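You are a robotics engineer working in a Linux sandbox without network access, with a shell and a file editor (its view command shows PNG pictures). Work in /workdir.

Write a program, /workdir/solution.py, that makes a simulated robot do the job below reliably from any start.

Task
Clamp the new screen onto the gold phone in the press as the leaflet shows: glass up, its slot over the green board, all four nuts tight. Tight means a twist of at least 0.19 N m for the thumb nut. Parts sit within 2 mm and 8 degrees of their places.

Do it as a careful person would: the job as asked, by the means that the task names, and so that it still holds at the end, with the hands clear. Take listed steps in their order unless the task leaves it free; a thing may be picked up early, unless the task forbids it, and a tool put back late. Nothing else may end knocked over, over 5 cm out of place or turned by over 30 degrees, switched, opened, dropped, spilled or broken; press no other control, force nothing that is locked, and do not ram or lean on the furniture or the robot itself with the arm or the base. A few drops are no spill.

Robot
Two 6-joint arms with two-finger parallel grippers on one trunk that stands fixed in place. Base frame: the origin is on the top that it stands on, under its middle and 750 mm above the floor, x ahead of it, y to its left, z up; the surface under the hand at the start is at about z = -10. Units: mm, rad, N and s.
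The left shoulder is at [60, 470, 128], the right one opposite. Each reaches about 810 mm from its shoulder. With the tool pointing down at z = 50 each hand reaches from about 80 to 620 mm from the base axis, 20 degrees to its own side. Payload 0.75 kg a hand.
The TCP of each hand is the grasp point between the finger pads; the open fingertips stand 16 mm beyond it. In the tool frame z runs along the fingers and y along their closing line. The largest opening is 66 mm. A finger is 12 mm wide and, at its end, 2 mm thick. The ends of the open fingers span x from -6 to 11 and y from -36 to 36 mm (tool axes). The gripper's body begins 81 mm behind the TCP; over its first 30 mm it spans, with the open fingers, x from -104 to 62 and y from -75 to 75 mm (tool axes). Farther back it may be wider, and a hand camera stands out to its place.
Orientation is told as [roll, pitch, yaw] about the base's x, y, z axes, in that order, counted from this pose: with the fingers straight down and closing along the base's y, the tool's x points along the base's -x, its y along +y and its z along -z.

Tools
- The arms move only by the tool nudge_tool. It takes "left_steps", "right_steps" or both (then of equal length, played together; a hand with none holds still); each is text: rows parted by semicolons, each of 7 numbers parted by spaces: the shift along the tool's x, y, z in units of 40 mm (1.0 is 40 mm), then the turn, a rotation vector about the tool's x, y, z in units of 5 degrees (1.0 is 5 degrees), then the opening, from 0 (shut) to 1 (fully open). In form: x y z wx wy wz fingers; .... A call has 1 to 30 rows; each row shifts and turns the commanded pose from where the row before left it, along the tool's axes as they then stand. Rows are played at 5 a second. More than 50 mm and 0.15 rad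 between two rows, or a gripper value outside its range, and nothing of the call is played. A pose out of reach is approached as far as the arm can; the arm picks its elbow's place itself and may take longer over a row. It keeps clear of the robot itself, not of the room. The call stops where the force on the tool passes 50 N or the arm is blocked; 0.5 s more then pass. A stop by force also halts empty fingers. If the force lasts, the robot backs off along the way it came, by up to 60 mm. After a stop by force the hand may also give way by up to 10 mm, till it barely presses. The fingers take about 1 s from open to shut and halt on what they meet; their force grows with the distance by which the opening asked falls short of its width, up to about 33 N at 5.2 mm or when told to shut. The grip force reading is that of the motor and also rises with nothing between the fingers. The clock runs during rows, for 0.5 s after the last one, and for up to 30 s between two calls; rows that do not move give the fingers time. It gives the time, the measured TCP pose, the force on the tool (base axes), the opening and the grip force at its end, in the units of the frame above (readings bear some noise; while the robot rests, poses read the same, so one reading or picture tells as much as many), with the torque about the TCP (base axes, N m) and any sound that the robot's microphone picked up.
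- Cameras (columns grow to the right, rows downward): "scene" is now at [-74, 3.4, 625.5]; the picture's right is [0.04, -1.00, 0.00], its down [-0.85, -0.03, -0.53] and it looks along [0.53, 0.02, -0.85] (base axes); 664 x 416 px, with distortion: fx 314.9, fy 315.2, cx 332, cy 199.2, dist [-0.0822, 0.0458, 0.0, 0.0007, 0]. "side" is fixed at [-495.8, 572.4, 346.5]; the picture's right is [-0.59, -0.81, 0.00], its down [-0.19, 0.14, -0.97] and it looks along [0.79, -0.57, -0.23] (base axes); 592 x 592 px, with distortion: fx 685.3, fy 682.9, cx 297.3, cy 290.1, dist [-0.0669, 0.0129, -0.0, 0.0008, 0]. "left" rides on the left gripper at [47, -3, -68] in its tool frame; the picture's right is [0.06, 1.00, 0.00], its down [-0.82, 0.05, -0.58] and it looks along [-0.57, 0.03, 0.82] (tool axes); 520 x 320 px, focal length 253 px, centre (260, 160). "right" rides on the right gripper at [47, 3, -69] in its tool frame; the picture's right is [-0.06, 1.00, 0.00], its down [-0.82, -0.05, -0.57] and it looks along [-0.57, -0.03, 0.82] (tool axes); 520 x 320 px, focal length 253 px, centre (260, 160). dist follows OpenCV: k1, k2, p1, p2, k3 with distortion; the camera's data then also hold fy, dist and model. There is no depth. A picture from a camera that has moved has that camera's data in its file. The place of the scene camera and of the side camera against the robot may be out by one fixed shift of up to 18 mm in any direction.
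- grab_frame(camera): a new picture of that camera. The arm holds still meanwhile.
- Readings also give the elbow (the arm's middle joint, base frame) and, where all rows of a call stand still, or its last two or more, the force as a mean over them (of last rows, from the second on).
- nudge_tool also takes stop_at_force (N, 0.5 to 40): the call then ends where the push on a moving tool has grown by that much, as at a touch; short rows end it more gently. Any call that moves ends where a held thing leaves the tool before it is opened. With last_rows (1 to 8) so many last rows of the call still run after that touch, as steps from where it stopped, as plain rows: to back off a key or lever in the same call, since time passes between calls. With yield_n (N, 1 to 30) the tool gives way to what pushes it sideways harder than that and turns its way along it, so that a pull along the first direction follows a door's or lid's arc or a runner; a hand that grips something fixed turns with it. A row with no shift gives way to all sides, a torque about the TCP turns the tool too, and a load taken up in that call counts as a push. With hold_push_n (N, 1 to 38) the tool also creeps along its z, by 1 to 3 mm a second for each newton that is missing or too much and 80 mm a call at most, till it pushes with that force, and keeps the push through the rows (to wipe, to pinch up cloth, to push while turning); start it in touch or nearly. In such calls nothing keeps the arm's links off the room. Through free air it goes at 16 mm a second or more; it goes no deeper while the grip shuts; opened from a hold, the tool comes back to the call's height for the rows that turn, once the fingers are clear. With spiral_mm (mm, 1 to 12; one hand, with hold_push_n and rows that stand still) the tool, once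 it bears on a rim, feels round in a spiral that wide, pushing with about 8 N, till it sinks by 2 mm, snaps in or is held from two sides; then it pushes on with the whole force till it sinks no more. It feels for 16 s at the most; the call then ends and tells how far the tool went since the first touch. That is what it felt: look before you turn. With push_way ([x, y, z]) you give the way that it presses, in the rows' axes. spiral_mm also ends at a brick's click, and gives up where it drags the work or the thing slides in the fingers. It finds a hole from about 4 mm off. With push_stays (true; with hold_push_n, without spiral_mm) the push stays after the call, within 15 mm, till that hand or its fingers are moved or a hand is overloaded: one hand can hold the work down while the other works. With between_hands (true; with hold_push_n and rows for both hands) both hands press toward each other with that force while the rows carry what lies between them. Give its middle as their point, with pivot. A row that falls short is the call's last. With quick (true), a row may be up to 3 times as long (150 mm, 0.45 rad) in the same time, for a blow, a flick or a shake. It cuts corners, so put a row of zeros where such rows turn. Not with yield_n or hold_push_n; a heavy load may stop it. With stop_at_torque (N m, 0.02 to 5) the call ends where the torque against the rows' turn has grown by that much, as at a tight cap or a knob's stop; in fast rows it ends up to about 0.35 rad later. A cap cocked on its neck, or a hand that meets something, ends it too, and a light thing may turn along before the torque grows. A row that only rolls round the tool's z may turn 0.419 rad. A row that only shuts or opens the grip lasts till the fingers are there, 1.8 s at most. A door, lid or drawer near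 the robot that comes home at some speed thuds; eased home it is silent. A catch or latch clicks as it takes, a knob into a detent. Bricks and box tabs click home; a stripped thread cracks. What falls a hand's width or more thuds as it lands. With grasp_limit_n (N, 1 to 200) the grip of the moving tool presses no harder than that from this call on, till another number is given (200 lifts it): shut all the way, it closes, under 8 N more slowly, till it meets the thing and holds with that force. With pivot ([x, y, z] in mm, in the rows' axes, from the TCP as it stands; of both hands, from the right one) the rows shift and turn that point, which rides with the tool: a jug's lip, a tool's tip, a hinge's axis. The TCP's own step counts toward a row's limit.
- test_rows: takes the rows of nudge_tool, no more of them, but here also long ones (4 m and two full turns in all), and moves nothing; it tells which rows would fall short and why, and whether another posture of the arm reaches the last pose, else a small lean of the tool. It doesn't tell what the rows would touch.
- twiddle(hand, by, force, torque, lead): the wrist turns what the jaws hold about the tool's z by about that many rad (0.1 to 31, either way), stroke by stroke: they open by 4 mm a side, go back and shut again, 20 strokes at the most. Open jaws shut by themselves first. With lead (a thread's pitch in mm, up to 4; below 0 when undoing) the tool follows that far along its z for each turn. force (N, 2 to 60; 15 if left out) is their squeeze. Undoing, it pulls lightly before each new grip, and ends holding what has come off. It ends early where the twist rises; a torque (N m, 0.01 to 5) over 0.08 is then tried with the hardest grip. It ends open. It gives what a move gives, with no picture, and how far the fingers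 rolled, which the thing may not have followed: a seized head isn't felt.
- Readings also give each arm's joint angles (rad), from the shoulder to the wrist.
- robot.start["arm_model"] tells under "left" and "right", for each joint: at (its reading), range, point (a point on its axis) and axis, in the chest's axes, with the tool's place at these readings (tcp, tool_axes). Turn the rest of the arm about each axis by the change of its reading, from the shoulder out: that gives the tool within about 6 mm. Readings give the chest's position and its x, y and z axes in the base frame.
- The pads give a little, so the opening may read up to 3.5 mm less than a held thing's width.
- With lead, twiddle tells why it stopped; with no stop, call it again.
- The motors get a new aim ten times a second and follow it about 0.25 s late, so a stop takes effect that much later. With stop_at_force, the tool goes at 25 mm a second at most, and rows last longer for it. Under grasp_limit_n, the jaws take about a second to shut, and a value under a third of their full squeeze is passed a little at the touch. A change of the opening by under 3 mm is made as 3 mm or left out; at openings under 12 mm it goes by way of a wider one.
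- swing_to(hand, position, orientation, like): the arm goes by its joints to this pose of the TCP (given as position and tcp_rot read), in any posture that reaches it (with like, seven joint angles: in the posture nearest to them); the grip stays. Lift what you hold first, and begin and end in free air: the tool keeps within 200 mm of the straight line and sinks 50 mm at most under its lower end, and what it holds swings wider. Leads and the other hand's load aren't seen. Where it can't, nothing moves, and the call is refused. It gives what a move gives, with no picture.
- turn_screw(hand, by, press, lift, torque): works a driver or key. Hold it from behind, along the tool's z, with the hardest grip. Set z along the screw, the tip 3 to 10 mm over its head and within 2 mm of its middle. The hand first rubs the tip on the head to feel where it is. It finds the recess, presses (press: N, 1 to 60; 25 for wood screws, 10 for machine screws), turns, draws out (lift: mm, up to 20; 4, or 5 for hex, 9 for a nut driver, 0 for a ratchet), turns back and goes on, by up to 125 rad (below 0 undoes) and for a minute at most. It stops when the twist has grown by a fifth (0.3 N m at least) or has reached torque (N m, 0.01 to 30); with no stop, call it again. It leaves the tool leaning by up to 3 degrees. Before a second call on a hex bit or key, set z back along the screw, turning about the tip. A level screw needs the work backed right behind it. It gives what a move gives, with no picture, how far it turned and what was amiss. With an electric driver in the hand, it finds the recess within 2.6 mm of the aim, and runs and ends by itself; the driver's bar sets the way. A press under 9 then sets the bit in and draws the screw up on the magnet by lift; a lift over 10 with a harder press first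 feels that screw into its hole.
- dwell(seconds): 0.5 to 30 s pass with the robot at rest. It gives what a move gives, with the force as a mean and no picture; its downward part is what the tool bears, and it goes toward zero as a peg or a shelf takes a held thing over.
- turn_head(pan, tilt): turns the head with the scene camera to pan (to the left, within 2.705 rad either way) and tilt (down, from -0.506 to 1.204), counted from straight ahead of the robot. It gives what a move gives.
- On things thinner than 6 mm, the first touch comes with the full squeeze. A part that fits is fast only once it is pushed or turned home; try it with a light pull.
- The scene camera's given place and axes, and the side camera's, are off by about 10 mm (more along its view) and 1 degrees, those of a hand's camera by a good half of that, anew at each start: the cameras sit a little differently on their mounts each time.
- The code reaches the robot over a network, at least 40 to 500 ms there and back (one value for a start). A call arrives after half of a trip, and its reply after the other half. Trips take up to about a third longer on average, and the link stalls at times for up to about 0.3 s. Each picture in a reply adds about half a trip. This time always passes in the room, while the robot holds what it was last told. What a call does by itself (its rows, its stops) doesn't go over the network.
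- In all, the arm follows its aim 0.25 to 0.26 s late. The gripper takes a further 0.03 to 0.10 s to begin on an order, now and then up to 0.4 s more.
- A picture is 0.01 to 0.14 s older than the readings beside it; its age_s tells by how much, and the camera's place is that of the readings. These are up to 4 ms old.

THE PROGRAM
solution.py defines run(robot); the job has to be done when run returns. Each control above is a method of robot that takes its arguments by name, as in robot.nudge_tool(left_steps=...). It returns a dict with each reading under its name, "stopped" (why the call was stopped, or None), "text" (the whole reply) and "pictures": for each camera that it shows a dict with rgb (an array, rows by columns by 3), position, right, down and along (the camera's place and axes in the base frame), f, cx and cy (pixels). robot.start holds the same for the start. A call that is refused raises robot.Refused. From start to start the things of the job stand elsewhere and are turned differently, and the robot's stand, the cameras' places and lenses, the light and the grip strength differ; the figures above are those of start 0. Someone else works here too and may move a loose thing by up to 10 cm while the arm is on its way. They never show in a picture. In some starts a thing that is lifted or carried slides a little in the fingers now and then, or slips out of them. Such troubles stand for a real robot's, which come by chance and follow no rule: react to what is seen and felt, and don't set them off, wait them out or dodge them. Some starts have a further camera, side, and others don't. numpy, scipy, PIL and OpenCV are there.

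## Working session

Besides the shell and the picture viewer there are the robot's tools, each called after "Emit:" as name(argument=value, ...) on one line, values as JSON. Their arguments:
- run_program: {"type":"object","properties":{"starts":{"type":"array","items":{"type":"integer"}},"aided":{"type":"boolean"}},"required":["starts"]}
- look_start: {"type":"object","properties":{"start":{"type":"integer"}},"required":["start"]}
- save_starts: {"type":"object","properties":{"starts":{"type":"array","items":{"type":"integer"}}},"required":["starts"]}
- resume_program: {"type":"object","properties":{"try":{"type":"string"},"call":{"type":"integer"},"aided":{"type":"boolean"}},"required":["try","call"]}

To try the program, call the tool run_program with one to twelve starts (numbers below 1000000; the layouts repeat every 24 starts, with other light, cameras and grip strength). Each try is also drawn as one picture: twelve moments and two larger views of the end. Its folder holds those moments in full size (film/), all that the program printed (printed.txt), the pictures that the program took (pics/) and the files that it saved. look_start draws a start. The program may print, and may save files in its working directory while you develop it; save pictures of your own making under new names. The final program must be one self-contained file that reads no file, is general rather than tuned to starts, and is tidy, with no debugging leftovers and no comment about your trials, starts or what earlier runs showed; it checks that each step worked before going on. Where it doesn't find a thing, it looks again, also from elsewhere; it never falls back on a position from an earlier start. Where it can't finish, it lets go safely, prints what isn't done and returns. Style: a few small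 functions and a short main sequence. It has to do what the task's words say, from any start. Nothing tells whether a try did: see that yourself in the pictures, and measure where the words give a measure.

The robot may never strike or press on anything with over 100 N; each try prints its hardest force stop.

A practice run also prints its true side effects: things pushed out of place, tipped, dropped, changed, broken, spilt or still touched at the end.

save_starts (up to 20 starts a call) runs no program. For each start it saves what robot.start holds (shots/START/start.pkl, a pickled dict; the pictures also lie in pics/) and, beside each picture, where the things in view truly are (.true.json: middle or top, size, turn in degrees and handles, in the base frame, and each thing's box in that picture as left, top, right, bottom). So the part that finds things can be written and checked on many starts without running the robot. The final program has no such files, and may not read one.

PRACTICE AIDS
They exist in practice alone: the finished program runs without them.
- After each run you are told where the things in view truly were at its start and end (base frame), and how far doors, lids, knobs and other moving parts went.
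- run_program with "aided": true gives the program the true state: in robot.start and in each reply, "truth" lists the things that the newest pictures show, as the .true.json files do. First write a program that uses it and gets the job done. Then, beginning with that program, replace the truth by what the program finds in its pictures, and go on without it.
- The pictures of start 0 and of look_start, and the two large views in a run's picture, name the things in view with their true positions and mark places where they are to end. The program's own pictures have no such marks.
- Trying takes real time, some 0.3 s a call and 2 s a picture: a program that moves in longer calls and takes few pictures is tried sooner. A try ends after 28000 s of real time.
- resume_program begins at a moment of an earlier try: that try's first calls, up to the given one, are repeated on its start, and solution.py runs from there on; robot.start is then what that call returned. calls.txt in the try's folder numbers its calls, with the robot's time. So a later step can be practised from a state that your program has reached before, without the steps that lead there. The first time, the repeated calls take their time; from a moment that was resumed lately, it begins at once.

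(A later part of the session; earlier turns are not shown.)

```bash
cd /workdir && wc -l src/*.py && cat src/a_core.py
```

```text
  594 src/a_core.py
   64 src/b_find.py
   98 src/c_calib.py
  324 src/d_world.py
  107 src/e_plan.py
  235 src/f_act.py
  168 src/g_nuts.py
   82 src/h_job.py
 1672 total
"""Clamp a new screen onto a phone in a screw press, in the order of the press's leaflet.

Lengths are in mm and angles in rad. Poses are 4 x 4 matrices. A part's frame lies at the middle of
its underside. A hand's frame lies between the fingertips, with z toward the wrist and x away from
the hand's camera. The kit's measures are nominal; their common scale is measured at each start.
"""
from collections import namedtuple
from contextlib import suppress
from copy import copy
from itertools import islice, product

import cv2
import numpy as np
from numpy import pi
from numpy.linalg import inv, norm
from scipy.linalg import block_diag
from scipy.optimize import least_squares
from scipy.spatial.transform import Rotation


class Trouble(Exception):
    """A step did not work out."""


# ---------------------------------------------------------------- poses

def pose(place=(0, 0, 0), turn=(0, 0, 0)):
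    frame = np.eye(4)
    frame[:3, :3] = cv2.Rodrigues(np.array(turn, float))[0]
    frame[:3, 3] = place
    return frame


def level(place, yaw=0.0):
    return pose(place, (0, 0, yaw))


def from_axes(place, axes):
    return pose(place, Rotation.from_matrix(np.transpose(axes)).as_rotvec())


def twist(frame):
    return np.r_[frame[:3, 3], Rotation.from_matrix(frame[:3, :3]).as_rotvec()]


def apply(frame, points):
    return np.asarray(points) @ frame[:3, :3].T + frame[:3, 3]


def raised(frame, height):
    return pose((0, 0, height)) @ frame


def at_height(frame, height):
    return raised(frame, height - frame[2, 3])


def sized(frame, scale):
    return pose(frame[:3, 3] * (scale - 1)) @ frame


def bearing(vector):
    return np.arctan2(vector[1], vector[0])


def wrapped(angle):
    return (angle + pi) % (2 * pi) - pi


def apart(a, b):
    return norm(a[:2, 3] - b[:2, 3])


def spread(*deviations):
    return np.diag(np.square(deviations))


# ---------------------------------------------------------------- shapes

# Colours weigh a picture's red, green, blue and shine.
DARK = np.array([-1, -1, -1, 0]) / 3
GOLD = np.array([0.5, 0.3, -0.8, 0])
BLUE = np.array([-0.5, -0.2, 0.7, 0])
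RED = np.array([0.8, -0.7, -0.1, 0])
GREEN = np.array([-0.6, 0.8, -0.2, 0])
YELLOW = np.array([0.26, 0.66, -0.68, 0])
SHINE = np.array([0, 0, 0, 0.7])

DECK = 14
HOLES = [(68.5, 0), (50, 36), (50, -36), (-50, 36), (-50, -36), (-68.5, 0)]
STUDS = [(31, 48), (-31, -48), (31, -48), (-31, 48)]
STUD_TOP = 72
SLABS = {"phone": (124, 59, 8), "screen": (123.5, 58.5, 2.4), "pad": (123, 58, 6),
         "plate": (123, 58, 10), "bar": (122, 18, 10), "tray": (120, 74, 14), "cradle": (116, 50, 11),
         "press": (180, 124, DECK)}
ROUNDS = {"peg": [(9, 5.8), (30, 5.8), (36, 3.6)], "washer": [(0, 9.55), (6, 9.55)],
          "nut": [(3.8, 13.3), (12.8, 13.3), (14, 11.5)]}
STACK = {"phone": 2, "screen": 10, "pad": 12.4, "plate": 18.4}
PIN = 2.8
TOPPLED = pose((-20, 0, 6), (0, pi / 2, 0))
SLOPE = pose(turn=(0, -pi / 3, 0))


def block(xs, ys, zs):
    return np.stack(np.meshgrid(xs, ys, zs), -1).reshape(-1, 3)


def ring(x, y, z, radius, count=24):
    turn = np.arange(count) * 2 * pi / count
    return np.c_[x + radius * np.cos(turn), y + radius * np.sin(turn), np.full(count, z)]


def oblong(length, width, z, radius=0.01, x=0.0):
    turn = (np.arange(4)[:, None] + np.linspace(0, 1, 5)).ravel() * pi / 2
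    signs = np.repeat([(1, 1), (-1, 1), (-1, -1), (1, -1)], 5, axis=0)
    corners = signs * (length / 2 - radius, width / 2 - radius) + (x, 0)
    return np.c_[corners + radius * np.c_[np.cos(turn), np.sin(turn)], np.full(20, z)]


def edges(line, colour, count, closed=True):
    """Rows of point, tangent and the colour that the line's left side has more of."""
    line = np.vstack([line, line[:1]]) if closed else np.array(line, float)
    steps = np.diff(line, axis=0)
    ends = np.cumsum(norm(steps, axis=1))
    along = (np.arange(count) + 0.5) / count * ends[-1]
    index = np.searchsorted(ends, along)
    tangents = steps[index] / norm(steps[index], axis=1, keepdims=True)
    points = line[index + 1] - tangents * (ends[index] - along)[:, None]
    return np.c_[points, tangents, np.tile(colour, (count, 1))]


def silhouette(points, eye):
    """The points that bound a convex body, anticlockwise as the eye sees them."""
    back = (eye - points.mean(0)) / norm(eye - points.mean(0))
    across = np.cross((0.1, 1, 0.2), back)
    rays = (points - eye) / ((eye - points) @ back)[:, None]
    plane = np.c_[rays @ across, rays @ np.cross(back, across)]
    return points[cv2.convexHull(np.float32(plane * 1000), returnPoints=False).ravel()]


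def hidden(spots, points, eye):
    """Which of these spots the eye sees within the bounds of a convex body, or close beside them."""
    rays = silhouette(points, eye) - eye
    outward = np.cross(rays, np.roll(rays, -1, axis=0))
    return ((spots - eye) @ outward.T < 2 * norm(outward, axis=1)).all(1)


def body(kind):
    if kind == "toppled peg":
        return apply(TOPPLED, np.vstack([body("peg"), ring(0, 0, 0, PIN)]))
    if kind == "leaflet":
        return apply(SLOPE, block((5, 220), (-216, 216), 0))
    if kind in ROUNDS:
        return np.vstack([ring(0, 0, z, radius) for z, radius in ROUNDS[kind]])
    length, width, height = SLABS[kind]
    return np.vstack([oblong(length, width, z, 8 if 50 < width < 60 else 1) for z in (0, height)])


def press_edges(eye):
    rim = edges(oblong(180, 124, DECK), BLUE, 120)
    rim[np.cross(eye - rim[:, :3], rim[:, 3:6])[:, 2] > 0, 6:] -= 0.7 * DARK
    found = [rim, edges(oblong(116, 52, DECK + 2), DARK, 60)]
    found += [edges(ring(x, y, DECK, 2.95), DARK, 10) for x, y in HOLES]
    for x, y in STUDS:
        side = np.cross((0, 0, 1), eye - (x, y, 0))
        side *= 4.05 / norm(side)
        low, high = np.array([x, y, DECK + 35]), np.array([x, y, DECK + 47])
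        found += [edges([low + side, high + side], -DARK, 5, False),
                  edges([high - side, low - side], -DARK, 5, False)]
    return found


def peg_edges(eye):
    pin = edges(silhouette(np.vstack([ring(0, 0, z, PIN) for z in (0.5, 9)]), eye), GOLD, 20)
    points = pin[:, :3]
    crossing = points + (eye - points) * (9 - points[:, 2:]) / np.maximum(eye[2] - points[:, 2:], 1e-6)
    return [edges(silhouette(body("peg"), eye), GOLD, 48),
            pin[(points[:, 2] < 8) & (norm(crossing[:, :2], axis=1) > 6.5)]]


def outline(kind, eye):
    """The edges of a thing that an eye in its frame sees."""
    if kind == "press":
        return np.vstack(press_edges(eye))
    if kind == "peg":
        return np.vstack(peg_edges(eye))
    if kind == "toppled peg":
        rows = outline("peg", apply(inv(TOPPLED), eye))
        return np.c_[apply(TOPPLED, rows[:, :3]), rows[:, 3:6] @ TOPPLED[:3, :3].T, [SHINE] * len(rows)]
    if kind == "leaflet":
        line = apply(SLOPE, [(150, 216, 0), (0, 216, 0), (0, -216, 0), (150, -216, 0)])
        return edges(line, BLUE - DARK, 70, False)
    if kind == "corner":
        return edges([(-450, 0, 0), (0, 0, 0), (0, 300, 0)], GOLD, 80, False)
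    top = body(kind)[:, 2].max()
    face = body(kind)[body(kind)[:, 2] == top]
    if kind == "washer":
        shaded = norm(eye) < 180  # under the hand, its face is no brighter than its side
        rim = (silhouette(body(kind), eye), YELLOW) if shaded else (ring(0, 0, top, 9.9), GOLD - DARK)
        found = [edges(*rim, 48), edges(ring(0, 0, top, 4.3), DARK, 16)]
    elif kind == "nut":
        found = [edges(silhouette(body(kind), eye), DARK + BLUE, 48), edges(ring(0, 0, top, 4.25), DARK, 12)]
    elif kind == "phone":
        found = [edges(oblong(118, 54, top, 6), 0.6 * DARK + BLUE, 60),
                 edges(oblong(67.5, 40.2, top, 1, -11.6), DARK, 32),
                 edges(oblong(22.7, 43.5, top, x=43.2), GREEN, 32)]
    elif kind == "screen":
        found = [edges(face, BLUE - DARK, 60), edges(oblong(92, 51.5, top), DARK, 60),
                 edges(oblong(2.6, 19, top, 1.2, 53.8), DARK, 14)]
    elif kind == "bar":
        found = [edges(silhouette(body(kind), eye), RED, 70)]
        found += [edges(ring(x, 0, top, 4.1), DARK, 12) for x in (-48, 48)]
    elif kind == "tray":
        found = [edges(face, -DARK, 50)]
        found += [edges(ring(x, y, top, 3.5), DARK, 6) for x in (-42, 0, 42) for y in (-21, 21)]
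    else:
        found = [edges(face, BLUE - 0.4 * DARK * (kind == "plate"), 90)]
    return np.vstack(found)


def finger_corners(width, side, up):
    """A finger's section, up from its tip: near outer, near inner, far inner and far outer corner."""
    near, far = -8.25 - 0.2 * up, 1.7 + 0.362 * up
    inner, outer = side * (width / 2 + 0.1 * up), side * (width / 2 + 1.65 + 0.436 * up)
    return np.array([(near, outer, up), (near, inner, up), (far, inner, up), (far, outer, up)])


def finger_edges(width):
    found = []
    for side in (1, -1):
        tip, root = finger_corners(width, side, 0), finger_corners(width, side, 36)
        for line, count in (([root[0], tip[0]], 24), (tip[1:3], 10), ([tip[2], root[2]], 24)):
            found.append(edges(line[::side], DARK, count, False))
    return np.vstack(found)


# ---------------------------------------------------------------- pictures

EDGE_BIAS = 0.25


class View:
    """A picture with the pose of its camera. Its shine is what is golder or brighter than the ground around."""

    def __init__(self, picture, camera, fingers=()):
        rgb = cv2.GaussianBlur(np.float32(picture["rgb"]), (0, 0), 0.7)
        self.camera = camera
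        self.focal = np.array([picture["f"], picture.get("fy", picture["f"])])
        self.centre = np.array([picture["cx"], picture["cy"]]) - 0.5
        self.lens = picture.get("dist", (0, 0))
        self.free = np.pad(np.ones_like(rgb[4:, 4:, 0]), 2)
        self.free = self.without(fingers).free
        ground = np.uint8(np.where(self.free[..., None], rgb, np.median(rgb[self.free > 0], axis=0)))
        ground = cv2.medianBlur(ground, min(int(50 * self.focal[0] / abs(self.eye[2])), 150) | 1)
        excess = np.log((rgb + 12) / (ground + 12.0))
        shine = np.tanh(2.5 * np.maximum(excess @ np.c_[GOLD, -DARK][:3], 0).sum(-1))
        shine = cv2.morphologyEx(shine, cv2.MORPH_CLOSE, np.ones((3, 3)))
        self.image = np.float32(np.dstack([rgb + 12, 100 * np.exp(shine)]))
        self.log = np.log(self.image)

    @property
    def eye(self):
        return self.camera[:3, 3]

    def pixels(self, points):
        local = apply(inv(self.camera), points)
        flat = local[..., :2] / np.maximum(local[..., 2:], 1)
        square = np.minimum((flat ** 2).sum(-1, keepdims=True), 2)
        return flat * (1 + self.lens[0] * square + self.lens[1] * square ** 2) * self.focal + self.centre

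    @staticmethod
    def read(image, pixels):
        """The image's values at these pixels; zero outside it."""
        spots = np.float32(pixels).reshape(-1, 2)
        padded = np.resize(spots, (len(spots) // 512 + 1, 512, 2))
        values = cv2.remap(image, padded, None, cv2.INTER_LINEAR).reshape(-1, *image.shape[2:])
        return values[:len(spots)].reshape(pixels.shape[:-1] + image.shape[2:])

    def without(self, bodies):
        """This view, with what lies behind these convex bodies left out of all fits."""
        view = copy(self)
        view.free = self.free.copy()
        for points in bodies:
            hull = cv2.convexHull(np.int32(np.clip(self.pixels(points), -9999, 9999)))
            cv2.fillConvexPoly(view.free, hull, 0)
            cv2.polylines(view.free, [hull], True, 0, 7)
        return view

    def edge_gaps(self, spots, normals, colours, reach):
        """How far along each normal an edge lies, which spots are in view and which have an edge."""
        steps = np.arange(-reach - 1, reach + 1.1, 0.5)
        strip = self.read(self.image, spots[:, None] + steps[:, None] * normals[:, None])
        slope = (strip[:, :-2] - strip[:, 2:]) / (strip.mean(1, keepdims=True) + 1)
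        strength, steps = np.einsum("nsc,nc->ns", slope, colours), steps[1:-1]
        low, mid, high = strength[:, :-2], strength[:, 1:-1], strength[:, 2:]
        peaks = mid * (mid >= low) * (mid >= high) * np.exp(-0.5 * (steps[1:-1] / reach) ** 2)
        best = np.arange(len(spots)), peaks.argmax(1)
        shift = (low - high)[best] / np.minimum((low - 2 * mid + high)[best], -1e-9) / 4
        gaps = steps[1:-1][best[1]] + np.clip(shift, -0.5, 0.5)
        seen = self.read(self.free, spots) > 0.99
        return gaps, seen, seen & (peaks[best] > 0.02)

    def fit(self, shape, guess, doubt, slop, about=None):
        """The pose near the guess at which a shape's edges meet the picture's.

        doubt is the guess's covariance as a twist in its own frame, or in the frame `about`; slop is
        how far its edges may lie from their places. Also gives the share of the edges in view that
        are met, and the doubt that is left.
        """
        about = guess if about is None else about
        inside, prior, state = inv(about) @ guess, block_diag(inv(doubt), EDGE_BIAS ** -2), np.zeros(7)
        widest = max(slop * self.focal[0] / norm(self.eye - guess[:3, 3]), 2.5)

        def placed(x):
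            return about @ pose(x[:3], x[3:6]) @ inside

        for reach in [*np.geomspace(widest, 2, 2 + int(2.5 * np.log(widest / 2))), 2]:
            rows = shape(apply(inv(placed(state)), self.eye))
            spots = self.pixels(apply(placed(state), rows[:, :3]))
            along = self.pixels(apply(placed(state), rows[:, :3] + 0.1 * rows[:, 3:6])) - spots
            normals = along[:, ::-1] * (-1, 1) / (norm(along, axis=1, keepdims=True) + 1e-9)
            gaps, seen, found = self.edge_gaps(spots + state[6] * normals, normals, rows[:, 6:], reach)
            moved = [self.pixels(apply(placed(state + step), rows[:, :3])) for step in np.eye(7)[:6] * 1e-4]
            slopes = np.c_[((moved - spots) * normals).sum(-1).T * 1e4, np.ones(len(rows))]
            step = np.zeros(7)
            for _ in range(8):
                weights = found / (1 + ((gaps - slopes @ step) * 4 / reach) ** 2)
                weights *= 4 * min(1, 30 / (weights.sum() + 1))
                left = inv(slopes.T * weights @ slopes + prior)
                step = left @ (slopes.T * weights @ gaps - prior @ state)
            state += step
        met = found & (abs(gaps - slopes @ step) < 0.9)
        return placed(state), met.sum() / max(seen.sum(), 10, 0.1 * len(rows)), left[:6, :6]

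    def match(self, shape, eye, places, yaws, gap):
        """Scores a shape, seen from this eye, at many level poses by the contrast across its edges."""
        rows = shape(eye)
        inward = np.cross(eye - rows[:, :3], rows[:, 3:6])
        inward *= gap / norm(inward, axis=1, keepdims=True)
        pairs = np.array([rows[:, :3] + inward, rows[:, :3] - inward])
        scores, chosen = np.zeros(len(places)), np.arange(len(places))
        for stride in (5, 1):
            x, y, z = np.moveaxis(pairs[:, ::stride], -1, 0)
            for part in np.array_split(chosen, len(chosen) // 4000 + 1):
                cos, sin = np.cos(yaws[part, None, None]), np.sin(yaws[part, None, None])
                turned = np.stack([cos * x - sin * y, sin * x + cos * y, z + 0 * cos], -1)
                spots = self.pixels(turned + places[part, None, None])
                values, seen = self.read(self.log, spots), self.read(self.free, spots).min(1) > 0.99
                contrast = np.tanh(((values[:, 0] - values[:, 1]) * rows[::stride, 6:]).sum(-1) / 0.2)
                scores[part] = (contrast * seen).sum(1) / np.maximum(seen.sum(1), 0.7 * x.shape[1])
            chosen = np.argsort(-scores)[:1500] if stride > 1 else chosen[np.argsort(-scores[chosen])]
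        return [(level(places[index], yaws[index]), scores[index]) for index in chosen]


# ---------------------------------------------------------------- arms

TIPS = pose((0, 0, 16), (0, pi, 0))
FULL_OPENING = 66
WRIST = (0, 0, 216)
PADS = np.array([-2.5, 0, 0])
SPAN = 599
GRIPPER = np.vstack([block((-62, -46, -31), (-21, -7, 7, 21), (68, 97)),
                     block((-32, 0, 32), np.linspace(-75, 75, 11), (97, 130)),
                     block((55, 80, 104), (-30, 0, 30), (108, 150))]
                    + [ring(0, 0, z, 48, 10) for z in (170, 220, 260)])


def finger_bodies(width):
    for side in (1, -1):
        corners = [finger_corners(width, side, up) for up in (0, 45)]
        yield np.vstack(corners + [corners[1] + (-8, 0, 5)])
        yield block((-22, 16), side * (width / 2 + np.array([8, 34])), (56, 85))


def camera_of(picture):
    return from_axes(picture["position"], [picture[axis] for axis in ("right", "down", "along")])


class Arm:
    """An arm with the errors of its joints' zeros and of its camera's mount taken out."""

    def __init__(self, robot, name):
        model, used = robot.start["arm_model"][name], [0, 1, 3, 4, 5, 6]
        chest = np.array(robot.start["chest position"])
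        self.robot, self.name, self.side = robot, name, 1 if name == "left" else -1
        self.zero, self.axes = np.array(model["at"])[used], np.array(model["axis"])[used]
        self.axes /= norm(self.axes, axis=1, keepdims=True)
        self.pivots = np.array(model["point"])[used] + chest
        self.home = from_axes(model["tcp"] + chest, model["tool_axes"]) @ TIPS
        self.limits = np.array(model["range"])[used]
        self.offsets, self.lead, self.opening = np.zeros(6), np.zeros(6), FULL_OPENING
        self.note(robot.start)
        self.mount = inv(self.hand) @ camera_of(robot.start["pictures"][name])
        self.told_mount, self.snaps = self.mount, 1

    def forward(self, joints):
        """The hand's pose at these joint angles, and its Jacobian."""
        frame, axes, pivots = np.eye(4), [], []
        for axis, pivot, angle in zip(self.axes, self.pivots, joints - self.zero):
            axes.append(frame[:3, :3] @ axis)
            pivots.append(apply(frame, pivot))
            frame = frame @ pose(pivot, axis * angle) @ pose(-pivot)
        frame = frame @ self.home
        return frame, np.c_[np.cross(axes, frame[:3, 3] - pivots), axes].T

    def solve(self, target, joints):
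        for _ in range(60):
            frame, jacobian = self.forward(joints)
            step = np.linalg.solve(jacobian, np.r_[(target - frame)[:3, 3], twist(target @ inv(frame))[3:]])
            joints = joints + step / max(1, abs(step).max() / 0.3)
            if abs(step).max() < 1e-5:
                return joints
        raise Trouble("a pose is out of the %s arm's reach" % self.name)

    def note(self, reply):
        place, angles = reply[self.name + "_position"], reply[self.name + "_tcp_rot"]
        tool = pose(place, Rotation.from_euler("xyz", angles).as_rotvec()) @ pose(turn=(0, pi, 0))
        self.joints = self.solve(tool @ TIPS, np.delete(reply[self.name + "_joint angles"], 2))
        self.width, self.stopped = reply[self.name + "_width"], reply.get("stopped")
        self.support, self.torque = reply[self.name + "_wrist_force"][2], reply[self.name + "_wrist_torque"][2]

    @property
    def hand(self):
        return self.forward(self.joints + self.offsets)[0]

    @property
    def roll(self):
        return self.side * self.joints[5]

    def outward(self, frame):
        """The way from the shoulder to the wrist with the hand at this pose."""
        return apply(frame, WRIST) - self.pivots[1]

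    def within_reach(self, frame):
        """This pose, drawn in as far as the arm needs, or pushed out till the elbow is clear of the wall."""
        way, radii = self.outward(frame), np.arange(160, 400, 5)
        heading = way[:2] / norm(way[:2])
        lean = np.arctan2(way[2], radii) + np.arccos(np.minimum(np.hypot(way[2], radii) / SPAN, 1)) + 0.28
        nearest = radii[np.argmax(50 * abs(heading[0]) - 320 * np.cos(lean) * heading[1] < 125)]
        radius = np.clip(norm(way[:2]), nearest, np.sqrt(max(SPAN ** 2 - way[2] ** 2, 0)))
        return pose((*heading * radius - way[:2], 0)) @ frame

    def posture(self, frame):
        """The motor angles that put the hand at this pose."""
        joints = self.solve(frame, np.array([bearing(self.outward(frame)), 0.4, 1.4, 0, 1.4, 0]))
        if wrapped(joints[4]) < 0:
            joints = self.solve(frame, joints * (1, 1, 1, 1, -1, 1) + (0, 0, 0, pi, 0, pi))
        return wrapped(joints - self.offsets)

    def reaches(self, frame):
        """Whether the arm can hold this pose clear of its joints' limits and of a straight wrist."""
        if apart(self.within_reach(frame), frame) > 2:
            return False
        try:
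            joints = self.posture(frame)
        except Trouble:
            return False
        inside = (self.limits[:, 0] + 0.07 < joints) & (joints < self.limits[:, 1] - 0.07)
        return inside.all() and joints[2] > 0.3 and abs(joints[3]) < 1.7 and joints[4] > 0.4

    def allowed(self, *frames):
        """Whether the robot lets the arm go through these poses, near as they are to its body."""
        path = [self.joints + self.lead, *map(self.posture, frames)]
        reply = self.robot.test_rows(**self.steps((*self.row(a, b), 1) for a, b in zip(path, path[1:])))
        return "robot's body" not in reply["text"]

    def sight_line(self, frame):
        """Points on the way from the camera to the fingertips, with the hand at this pose."""
        return apply(frame, np.linspace(self.mount[:3, 3], PADS - (0, 0, 8), 25)[:18])

    def viewpoint(self, point, height, back, swing=0.0):
        """A pose that shows a point between the fingers, from about this far above and back from it."""
        place = apply(level(point, bearing(point - self.pivots[1]) + swing), (-back, 0, height))
        for _ in range(4):
            way = point - place
            pitch = 0.4 - np.arctan2(norm(way[:2]), height)
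            frame = self.within_reach(level(place, bearing(way)) @ pose(turn=(0, pitch, 0)))
            place = frame[:3, 3]
        return frame

    def slack(self):
        """How far each joint's command has to lead it before friction lets it move."""
        stretch = (norm(self.outward(self.hand)[:2]) / 575) ** 2
        return np.array([3.5, 6 + 9 * stretch, 5 + 4 * stretch, 1.5, 1.5, 4]) / 1000

    def route(self, joints, target, pace):
        """Motor angles along a straight line; the wrist rolls the way that stays within its range."""
        start, goal = self.forward(joints + self.offsets)[0], self.posture(target)
        roll = goal[5] - joints[5]
        end = self.forward(np.r_[goal[:5], joints[5]] + self.offsets)[0]
        shift, turn = (end - start)[:3, 3], twist(inv(start) @ end)[3:]
        count = int(np.ceil(1.25 * max(norm(shift) / pace, (norm(turn) + abs(roll)) / 0.125) + 1e-9))
        path, joints = [], joints + self.offsets
        for share in np.arange(1, count + 1) / count:
            share -= np.sin(2 * pi * share) / (8 * pi)
            joints = self.solve(pose(shift * share) @ start @ pose(turn=turn * share), joints)
            path.append(joints - self.offsets + np.eye(6)[5] * roll * share)
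        return path

    def row(self, start, end):
        """The step between two sets of motor angles, in nudge_tool's units."""
        tools = [self.forward(joints)[0] @ inv(TIPS) for joints in (start, end)]
        return twist(inv(tools[0]) @ tools[1]) / np.repeat([40, np.radians(5)], 3)

    def steps(self, rows):
        return {self.name + "_steps": "; ".join(" ".join("%.5f" % value for value in row) for row in rows)}

    def send(self, rows, aim, options):
        self.note(self.robot.nudge_tool(**self.steps(rows), **options))
        self.lead = np.zeros(6) if self.stopped else aim - self.joints

    def play(self, aims, **options):
        """Leads the joints' commands through these angles, from the present command on."""
        path = [self.joints + self.lead]
        for aim in aims:
            shift, turn = norm(self.row(path[-1], aim).reshape(2, 3), axis=1)
            path += list(np.linspace(path[-1], aim, 2 + int(max(shift / 1.2, turn / 1.65)))[1:])
        for start in range(0, len(path) - 1, 30):
            part = path[start:start + 31]
            rows = [(*self.row(a, b), self.opening / FULL_OPENING) for a, b in zip(part, part[1:])]
            self.send(rows, part[-1], options)
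            if self.stopped:
                break

    def push(self, *targets, pace=35, **options):
        """Moves along straight lines, on which the hand may meet something."""
        slack, path, lead, aims = self.slack(), [self.joints], self.lead, []
        for target in targets:
            path += self.route(path[-1], target, pace)
            path += path[-1:] * 2
        for start, end in zip(path, path[1:]):
            lead = np.clip(lead + 8 * (end - start), -slack, slack)
            aims += [end + lead] if aims else [start + lead, end + lead]
        self.play(aims + aims[-1:], **options)
        return lead

    def move(self, *targets, pace=35):
        """Moves through free air, where nothing but friction keeps the joints from their commands."""
        self.lead = self.push(*targets, pace=pace)
        if self.stopped:
            raise Trouble("the %s arm was stopped: %s" % (self.name, self.stopped))

    def travel(self, target, height):
        """Goes to a pose, crossing the table no lower than this height."""
        low = [frame for frame in (self.hand, target) if frame[2, 3] < height - 5]
        self.move(*(self.within_reach(at_height(frame, height)) for frame in low), target)

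    def trim(self, point, shift):
        """Shifts a point of the hand's frame sideways, by the wrist alone."""
        frame, jacobian = self.forward(self.joints + self.offsets)
        lever = frame[:3, :3] @ point
        slopes = (jacobian[:3] + np.cross(jacobian[3:].T, lever).T)[:2, 3:5]
        lead = self.lead
        self.play([self.joints + lead + np.r_[0, 0, 0, np.linalg.solve(slopes, shift), 0]] * 3)
        self.lead = lead
        self.snap()

    def swivel(self, point, angle):
        """Turns the hand clockwise about a point of its frame."""
        aim = self.joints + self.lead
        self.play([self.solve(self.forward(aim)[0] @ level(point, -angle) @ pose(-point), aim)])

    def ease(self):
        """Takes the push out of the joints' commands."""
        self.play([self.joints])

    def bear(self, force, **options):
        """Pushes down; a little backward too, or else slanting fingers would slide ahead."""
        way = inv(self.hand @ inv(TIPS))[:3, :3] @ (*self.hand[:2, 2] / 2, -1)
        self.play([self.joints + self.lead] * 8, hold_push_n=force, push_way=(way / norm(way)).tolist(), **options)

    def grip(self, opening, **options):
        self.opening = min(opening, FULL_OPENING)
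        self.play([self.joints + self.lead] * 2, **options)

    def turn(self, angle):
        """Rolls the wrist clockwise."""
        count = int(abs(angle) / 0.415) + 1
        row = (0, 0, 0, 0, 0, np.degrees(angle / count) / 5, self.opening / FULL_OPENING)
        self.send([row] * count, self.joints + self.lead - np.eye(6)[5] * self.side * angle, {})

    def snap(self):
        """A picture from the hand; its camera's place also gives the finest reading of the joints."""
        picture = self.robot.grab_frame(camera=self.name)["pictures"][self.name]
        self.snaps += 1
        drift = twist(inv(self.forward(self.joints)[0] @ self.told_mount) @ camera_of(picture)) / self.snaps
        self.told_mount = self.told_mount @ pose(drift[:3], drift[3:])
        self.joints = self.solve(camera_of(picture) @ inv(self.told_mount), self.joints)
        return picture

    def look(self):
        picture = self.snap()
        fingers = [apply(self.hand, points) for points in finger_bodies(self.width)]
        return View(picture, self.hand @ self.mount, fingers)
```

```bash
cd /workdir && cat src/b_find.py src/c_calib.py
```

```text
# ---------------------------------------------------------------- finding things

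def scaled(kind, scale):
    return lambda eye: outline(kind, eye / scale) * np.r_[np.ones(3) * scale, np.ones(7)]


def seeds(view, kind, floor, step):
    """Places whose colour in the view suits this kind of thing; floor gives their heights."""
    x, y = np.mgrid[-60:660:step, -680:480:step]
    places = np.stack(np.broadcast_arrays(x, y, floor(x, y)), -1)
    spots = view.pixels(places + (0, 0, 20 if kind == "peg" else 8))
    seen = (view.read(view.free, spots) > 0.99) & (norm(places - view.eye, axis=-1) < 1.6 * view.eye[2])
    if not seen.any():
        return places[seen]
    red, green, blue, shine = np.moveaxis(view.read(view.log, spots), -1, 0)
    warmth, wood = red - blue, np.median((red - blue)[seen])
    suits = {"peg": warmth > wood + 0.35, "washer": warmth > wood + 0.1, "pad": warmth < -0.35,
             "toppled peg": (warmth > wood - 0.1) & (shine > 4.95), "bar": red - green > 0.55, "leaflet": x > 350,
             "tray": (warmth > 0.2) & (red > np.median(red[seen]))}.get(kind, abs(warmth) < 0.3)
    size = {"press": 80, "bar": 10, "peg": 6, "toppled peg": 8, "washer": 18, "nut": 20}.get(kind, 40)
    share = cv2.blur(np.float32(suits & seen), (size // step, size // step))
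    return places[share > (0.35 if size < 30 else 0.6)]


def likely_poses(view, kind, scale, floor, step, count):
    """Level poses at which the view may show a kind of thing, best first."""
    places = seeds(view, kind, floor, step)
    if kind in ROUNDS:
        eye, yaws = np.array([200, 0, 330]), bearing((view.eye - places).T)
    else:
        turns = {"leaflet": np.arange(-0.6, 0.6, 0.04), "toppled peg": np.arange(0, 2 * pi, 0.2)}.get(
            kind, np.arange(0, 2 * pi if kind in ("phone", "screen") else pi, step / 60))
        eye, yaws = np.array([0, 0, 2000]), np.tile(turns, len(places))
        places = np.repeat(places, len(turns), axis=0)
    return distinct(view.match(scaled(kind, scale), eye, places, yaws, 0.8 * step), count)


def distinct(matches, count):
    """The poses of the best matches that lie apart from each other."""
    found = []
    for frame, score in matches:
        if score > 0.25 and len(found) < count and all(apart(frame, other) > 12 for other in found):
            found.append(frame)
    return found


def contrast(view, shape, frame):
    return view.match(shape, apply(inv(frame), view.eye), frame[None, :3, 3], bearing(frame[:, :1]), 2)[0][1]


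def sight_press(view, table):
    """The press in a view whose camera's pose and the kit's scale are only roughly known."""
    fits = []
    for scale in (0.8, 0.88, 0.96, 1.05, 1.15):
        shape = scaled("press", scale)
        for guess in likely_poses(view, "press", scale, lambda x, y: table, 10, 2):
            frame, share, _ = view.fit(shape, guess, spread(15, 15, 20, 0.06, 0.06, 0.1), 12)
            if share > 0.6 and contrast(view, shape, frame) > 0.25:
                fits.append((share, frame, scale))
    if not fits:
        raise Trouble("the press is not in view")
    return max(fits, key=lambda fit: fit[0])[1:]


# ---------------------------------------------------------------- calibration

PRESS_VIEWS = [(185, 80, 0), (135, 90, 0), (125, 50, 1.2), (140, 130, 0.9), (230, 170, 0),
               (140, 130, -0.9), (125, 50, -1.2), (125, 25, 0)]
CLEAR = 135


def park(arm, table):
    arm.travel(level((300, 400 * arm.side, table + 190)), table + CLEAR)


def measure_mount(arm):
    """Finds where the camera sits from the fingers' outline in its pictures."""
    shifts = np.mgrid[-18:19:1.5, -18:19:1.5, -24:25:3].reshape(3, -1).T
    fits = []
    for opening in (30, 48, FULL_OPENING):
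        arm.grip(opening)
        view = View(arm.snap(), arm.mount)
        fingers = lambda eye: finger_edges(arm.width)
        guess = view.match(fingers, view.eye, shifts, np.zeros(len(shifts)), 1)[0][0]
        frame, share, _ = view.fit(fingers, guess, spread(3, 3, 3, 0.004, 0.004, 0.004), 1.5, arm.mount)
        if share > 0.7:
            fits.append(twist(inv(frame)))
    if not fits:
        raise Trouble("the %s camera does not show the fingers clearly" % arm.name)
    shift = np.median(fits, axis=0)
    arm.mount = pose(shift[:3], shift[3:]) @ arm.mount


class Calibration:
    """Fits the joints' zeros, the cameras' mounts, the press's pose and the kit's scale to sightings."""

    def __init__(self, arms, press):
        self.arms, self.mounts, self.sightings = arms, [arm.mount for arm in arms], []
        self.prior = np.r_[np.zeros(24), press[:3, 3], bearing(press[:, 0]), 1]
        self.leeway = np.r_[np.tile([0.04] * 6 + [0.5] * 3 + [0.004] * 3, 2), 20, 20, 6, 0.05, 0.06]
        self.state = self.prior
        self.take(self.state)

    def take(self, state):
        for arm, mount, values in zip(self.arms, self.mounts, state[:24].reshape(2, 12)):
            arm.offsets, arm.mount = values[:6], mount @ pose(values[6:9], values[9:])
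        self.press, self.scale = level(state[24:27], state[27]), state[28]

    def errors(self, state):
        """Where each sighting puts the press, as a twist from where it is taken to be."""
        self.take(state)
        return np.array([twist(inv(self.press) @ arm.forward(joints + arm.offsets)[0] @ arm.mount
                               @ sized(seen, self.scale)) for arm, joints, seen in self.sightings])

    def add(self, arm, view):
        scale, doubt = self.scale, spread(10, 10, 10, 0.04, 0.04, 0.04)
        frame, share, _ = view.fit(scaled("press", scale), self.press, doubt, 9)
        if share < 0.7:
            frame, scale = sight_press(view, self.press[2, 3])
        if frame[:3, 0] @ self.press[:3, 0] < 0:
            frame = frame @ level((0, 0, 0), pi)
        seen = inv(view.camera) @ view.fit(scaled("press", scale), frame, 4 * doubt, 2)[0]
        self.sightings.append((arm, arm.joints, sized(seen, 1 / scale)))
        self.state = least_squares(self.misfit, self.state, x_scale=self.leeway, max_nfev=8).x
        self.take(self.state)

    def circle(self, arm):
        """Looks at the press from all the sides that an arm reaches; gives the number of sightings."""
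        for height, back, swing in PRESS_VIEWS:
            target = arm.viewpoint(self.press[:3, 3], height, back, swing)
            if arm.reaches(target):
                arm.move(target)
                with suppress(Trouble):
                    self.add(arm, arm.look())
        park(arm, self.press[2, 3])
        return sum(sighting[0] is arm for sighting in self.sightings)

    def misfit(self, state):
        errors = self.errors(state) / (0.3, 0.3, 0.5, 0.003, 0.003, 0.002)
        return np.r_[errors.ravel(), (state - self.prior) / self.leeway]


def scene_view(robot, pan=0.0, tilt=1.0):
    robot.turn_head(pan=pan, tilt=tilt)
    picture = robot.grab_frame(camera="scene")["pictures"]["scene"]
    return View(picture, camera_of(picture))


def calibrate(robot, arms):
    """Sights the press with both hands' cameras, again if the sightings do not agree."""
    for pan in (0, -0.3, 0.3):
        with suppress(Trouble):
            view = scene_view(robot, pan)
            frame = sight_press(view, -5)[0]
            way = frame[:3, 3] - view.eye
            fit = Calibration(arms, level(view.eye + way * (-5 - view.eye[2]) / way[2], bearing(frame[:, 0])))
            if min(fit.circle(arm) for arm in arms) >= 4 and abs(fit.errors(fit.state)[:, :3]).max() < 2:
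                return fit
            fit.take(fit.prior)
    raise Trouble("the press was not found")
```

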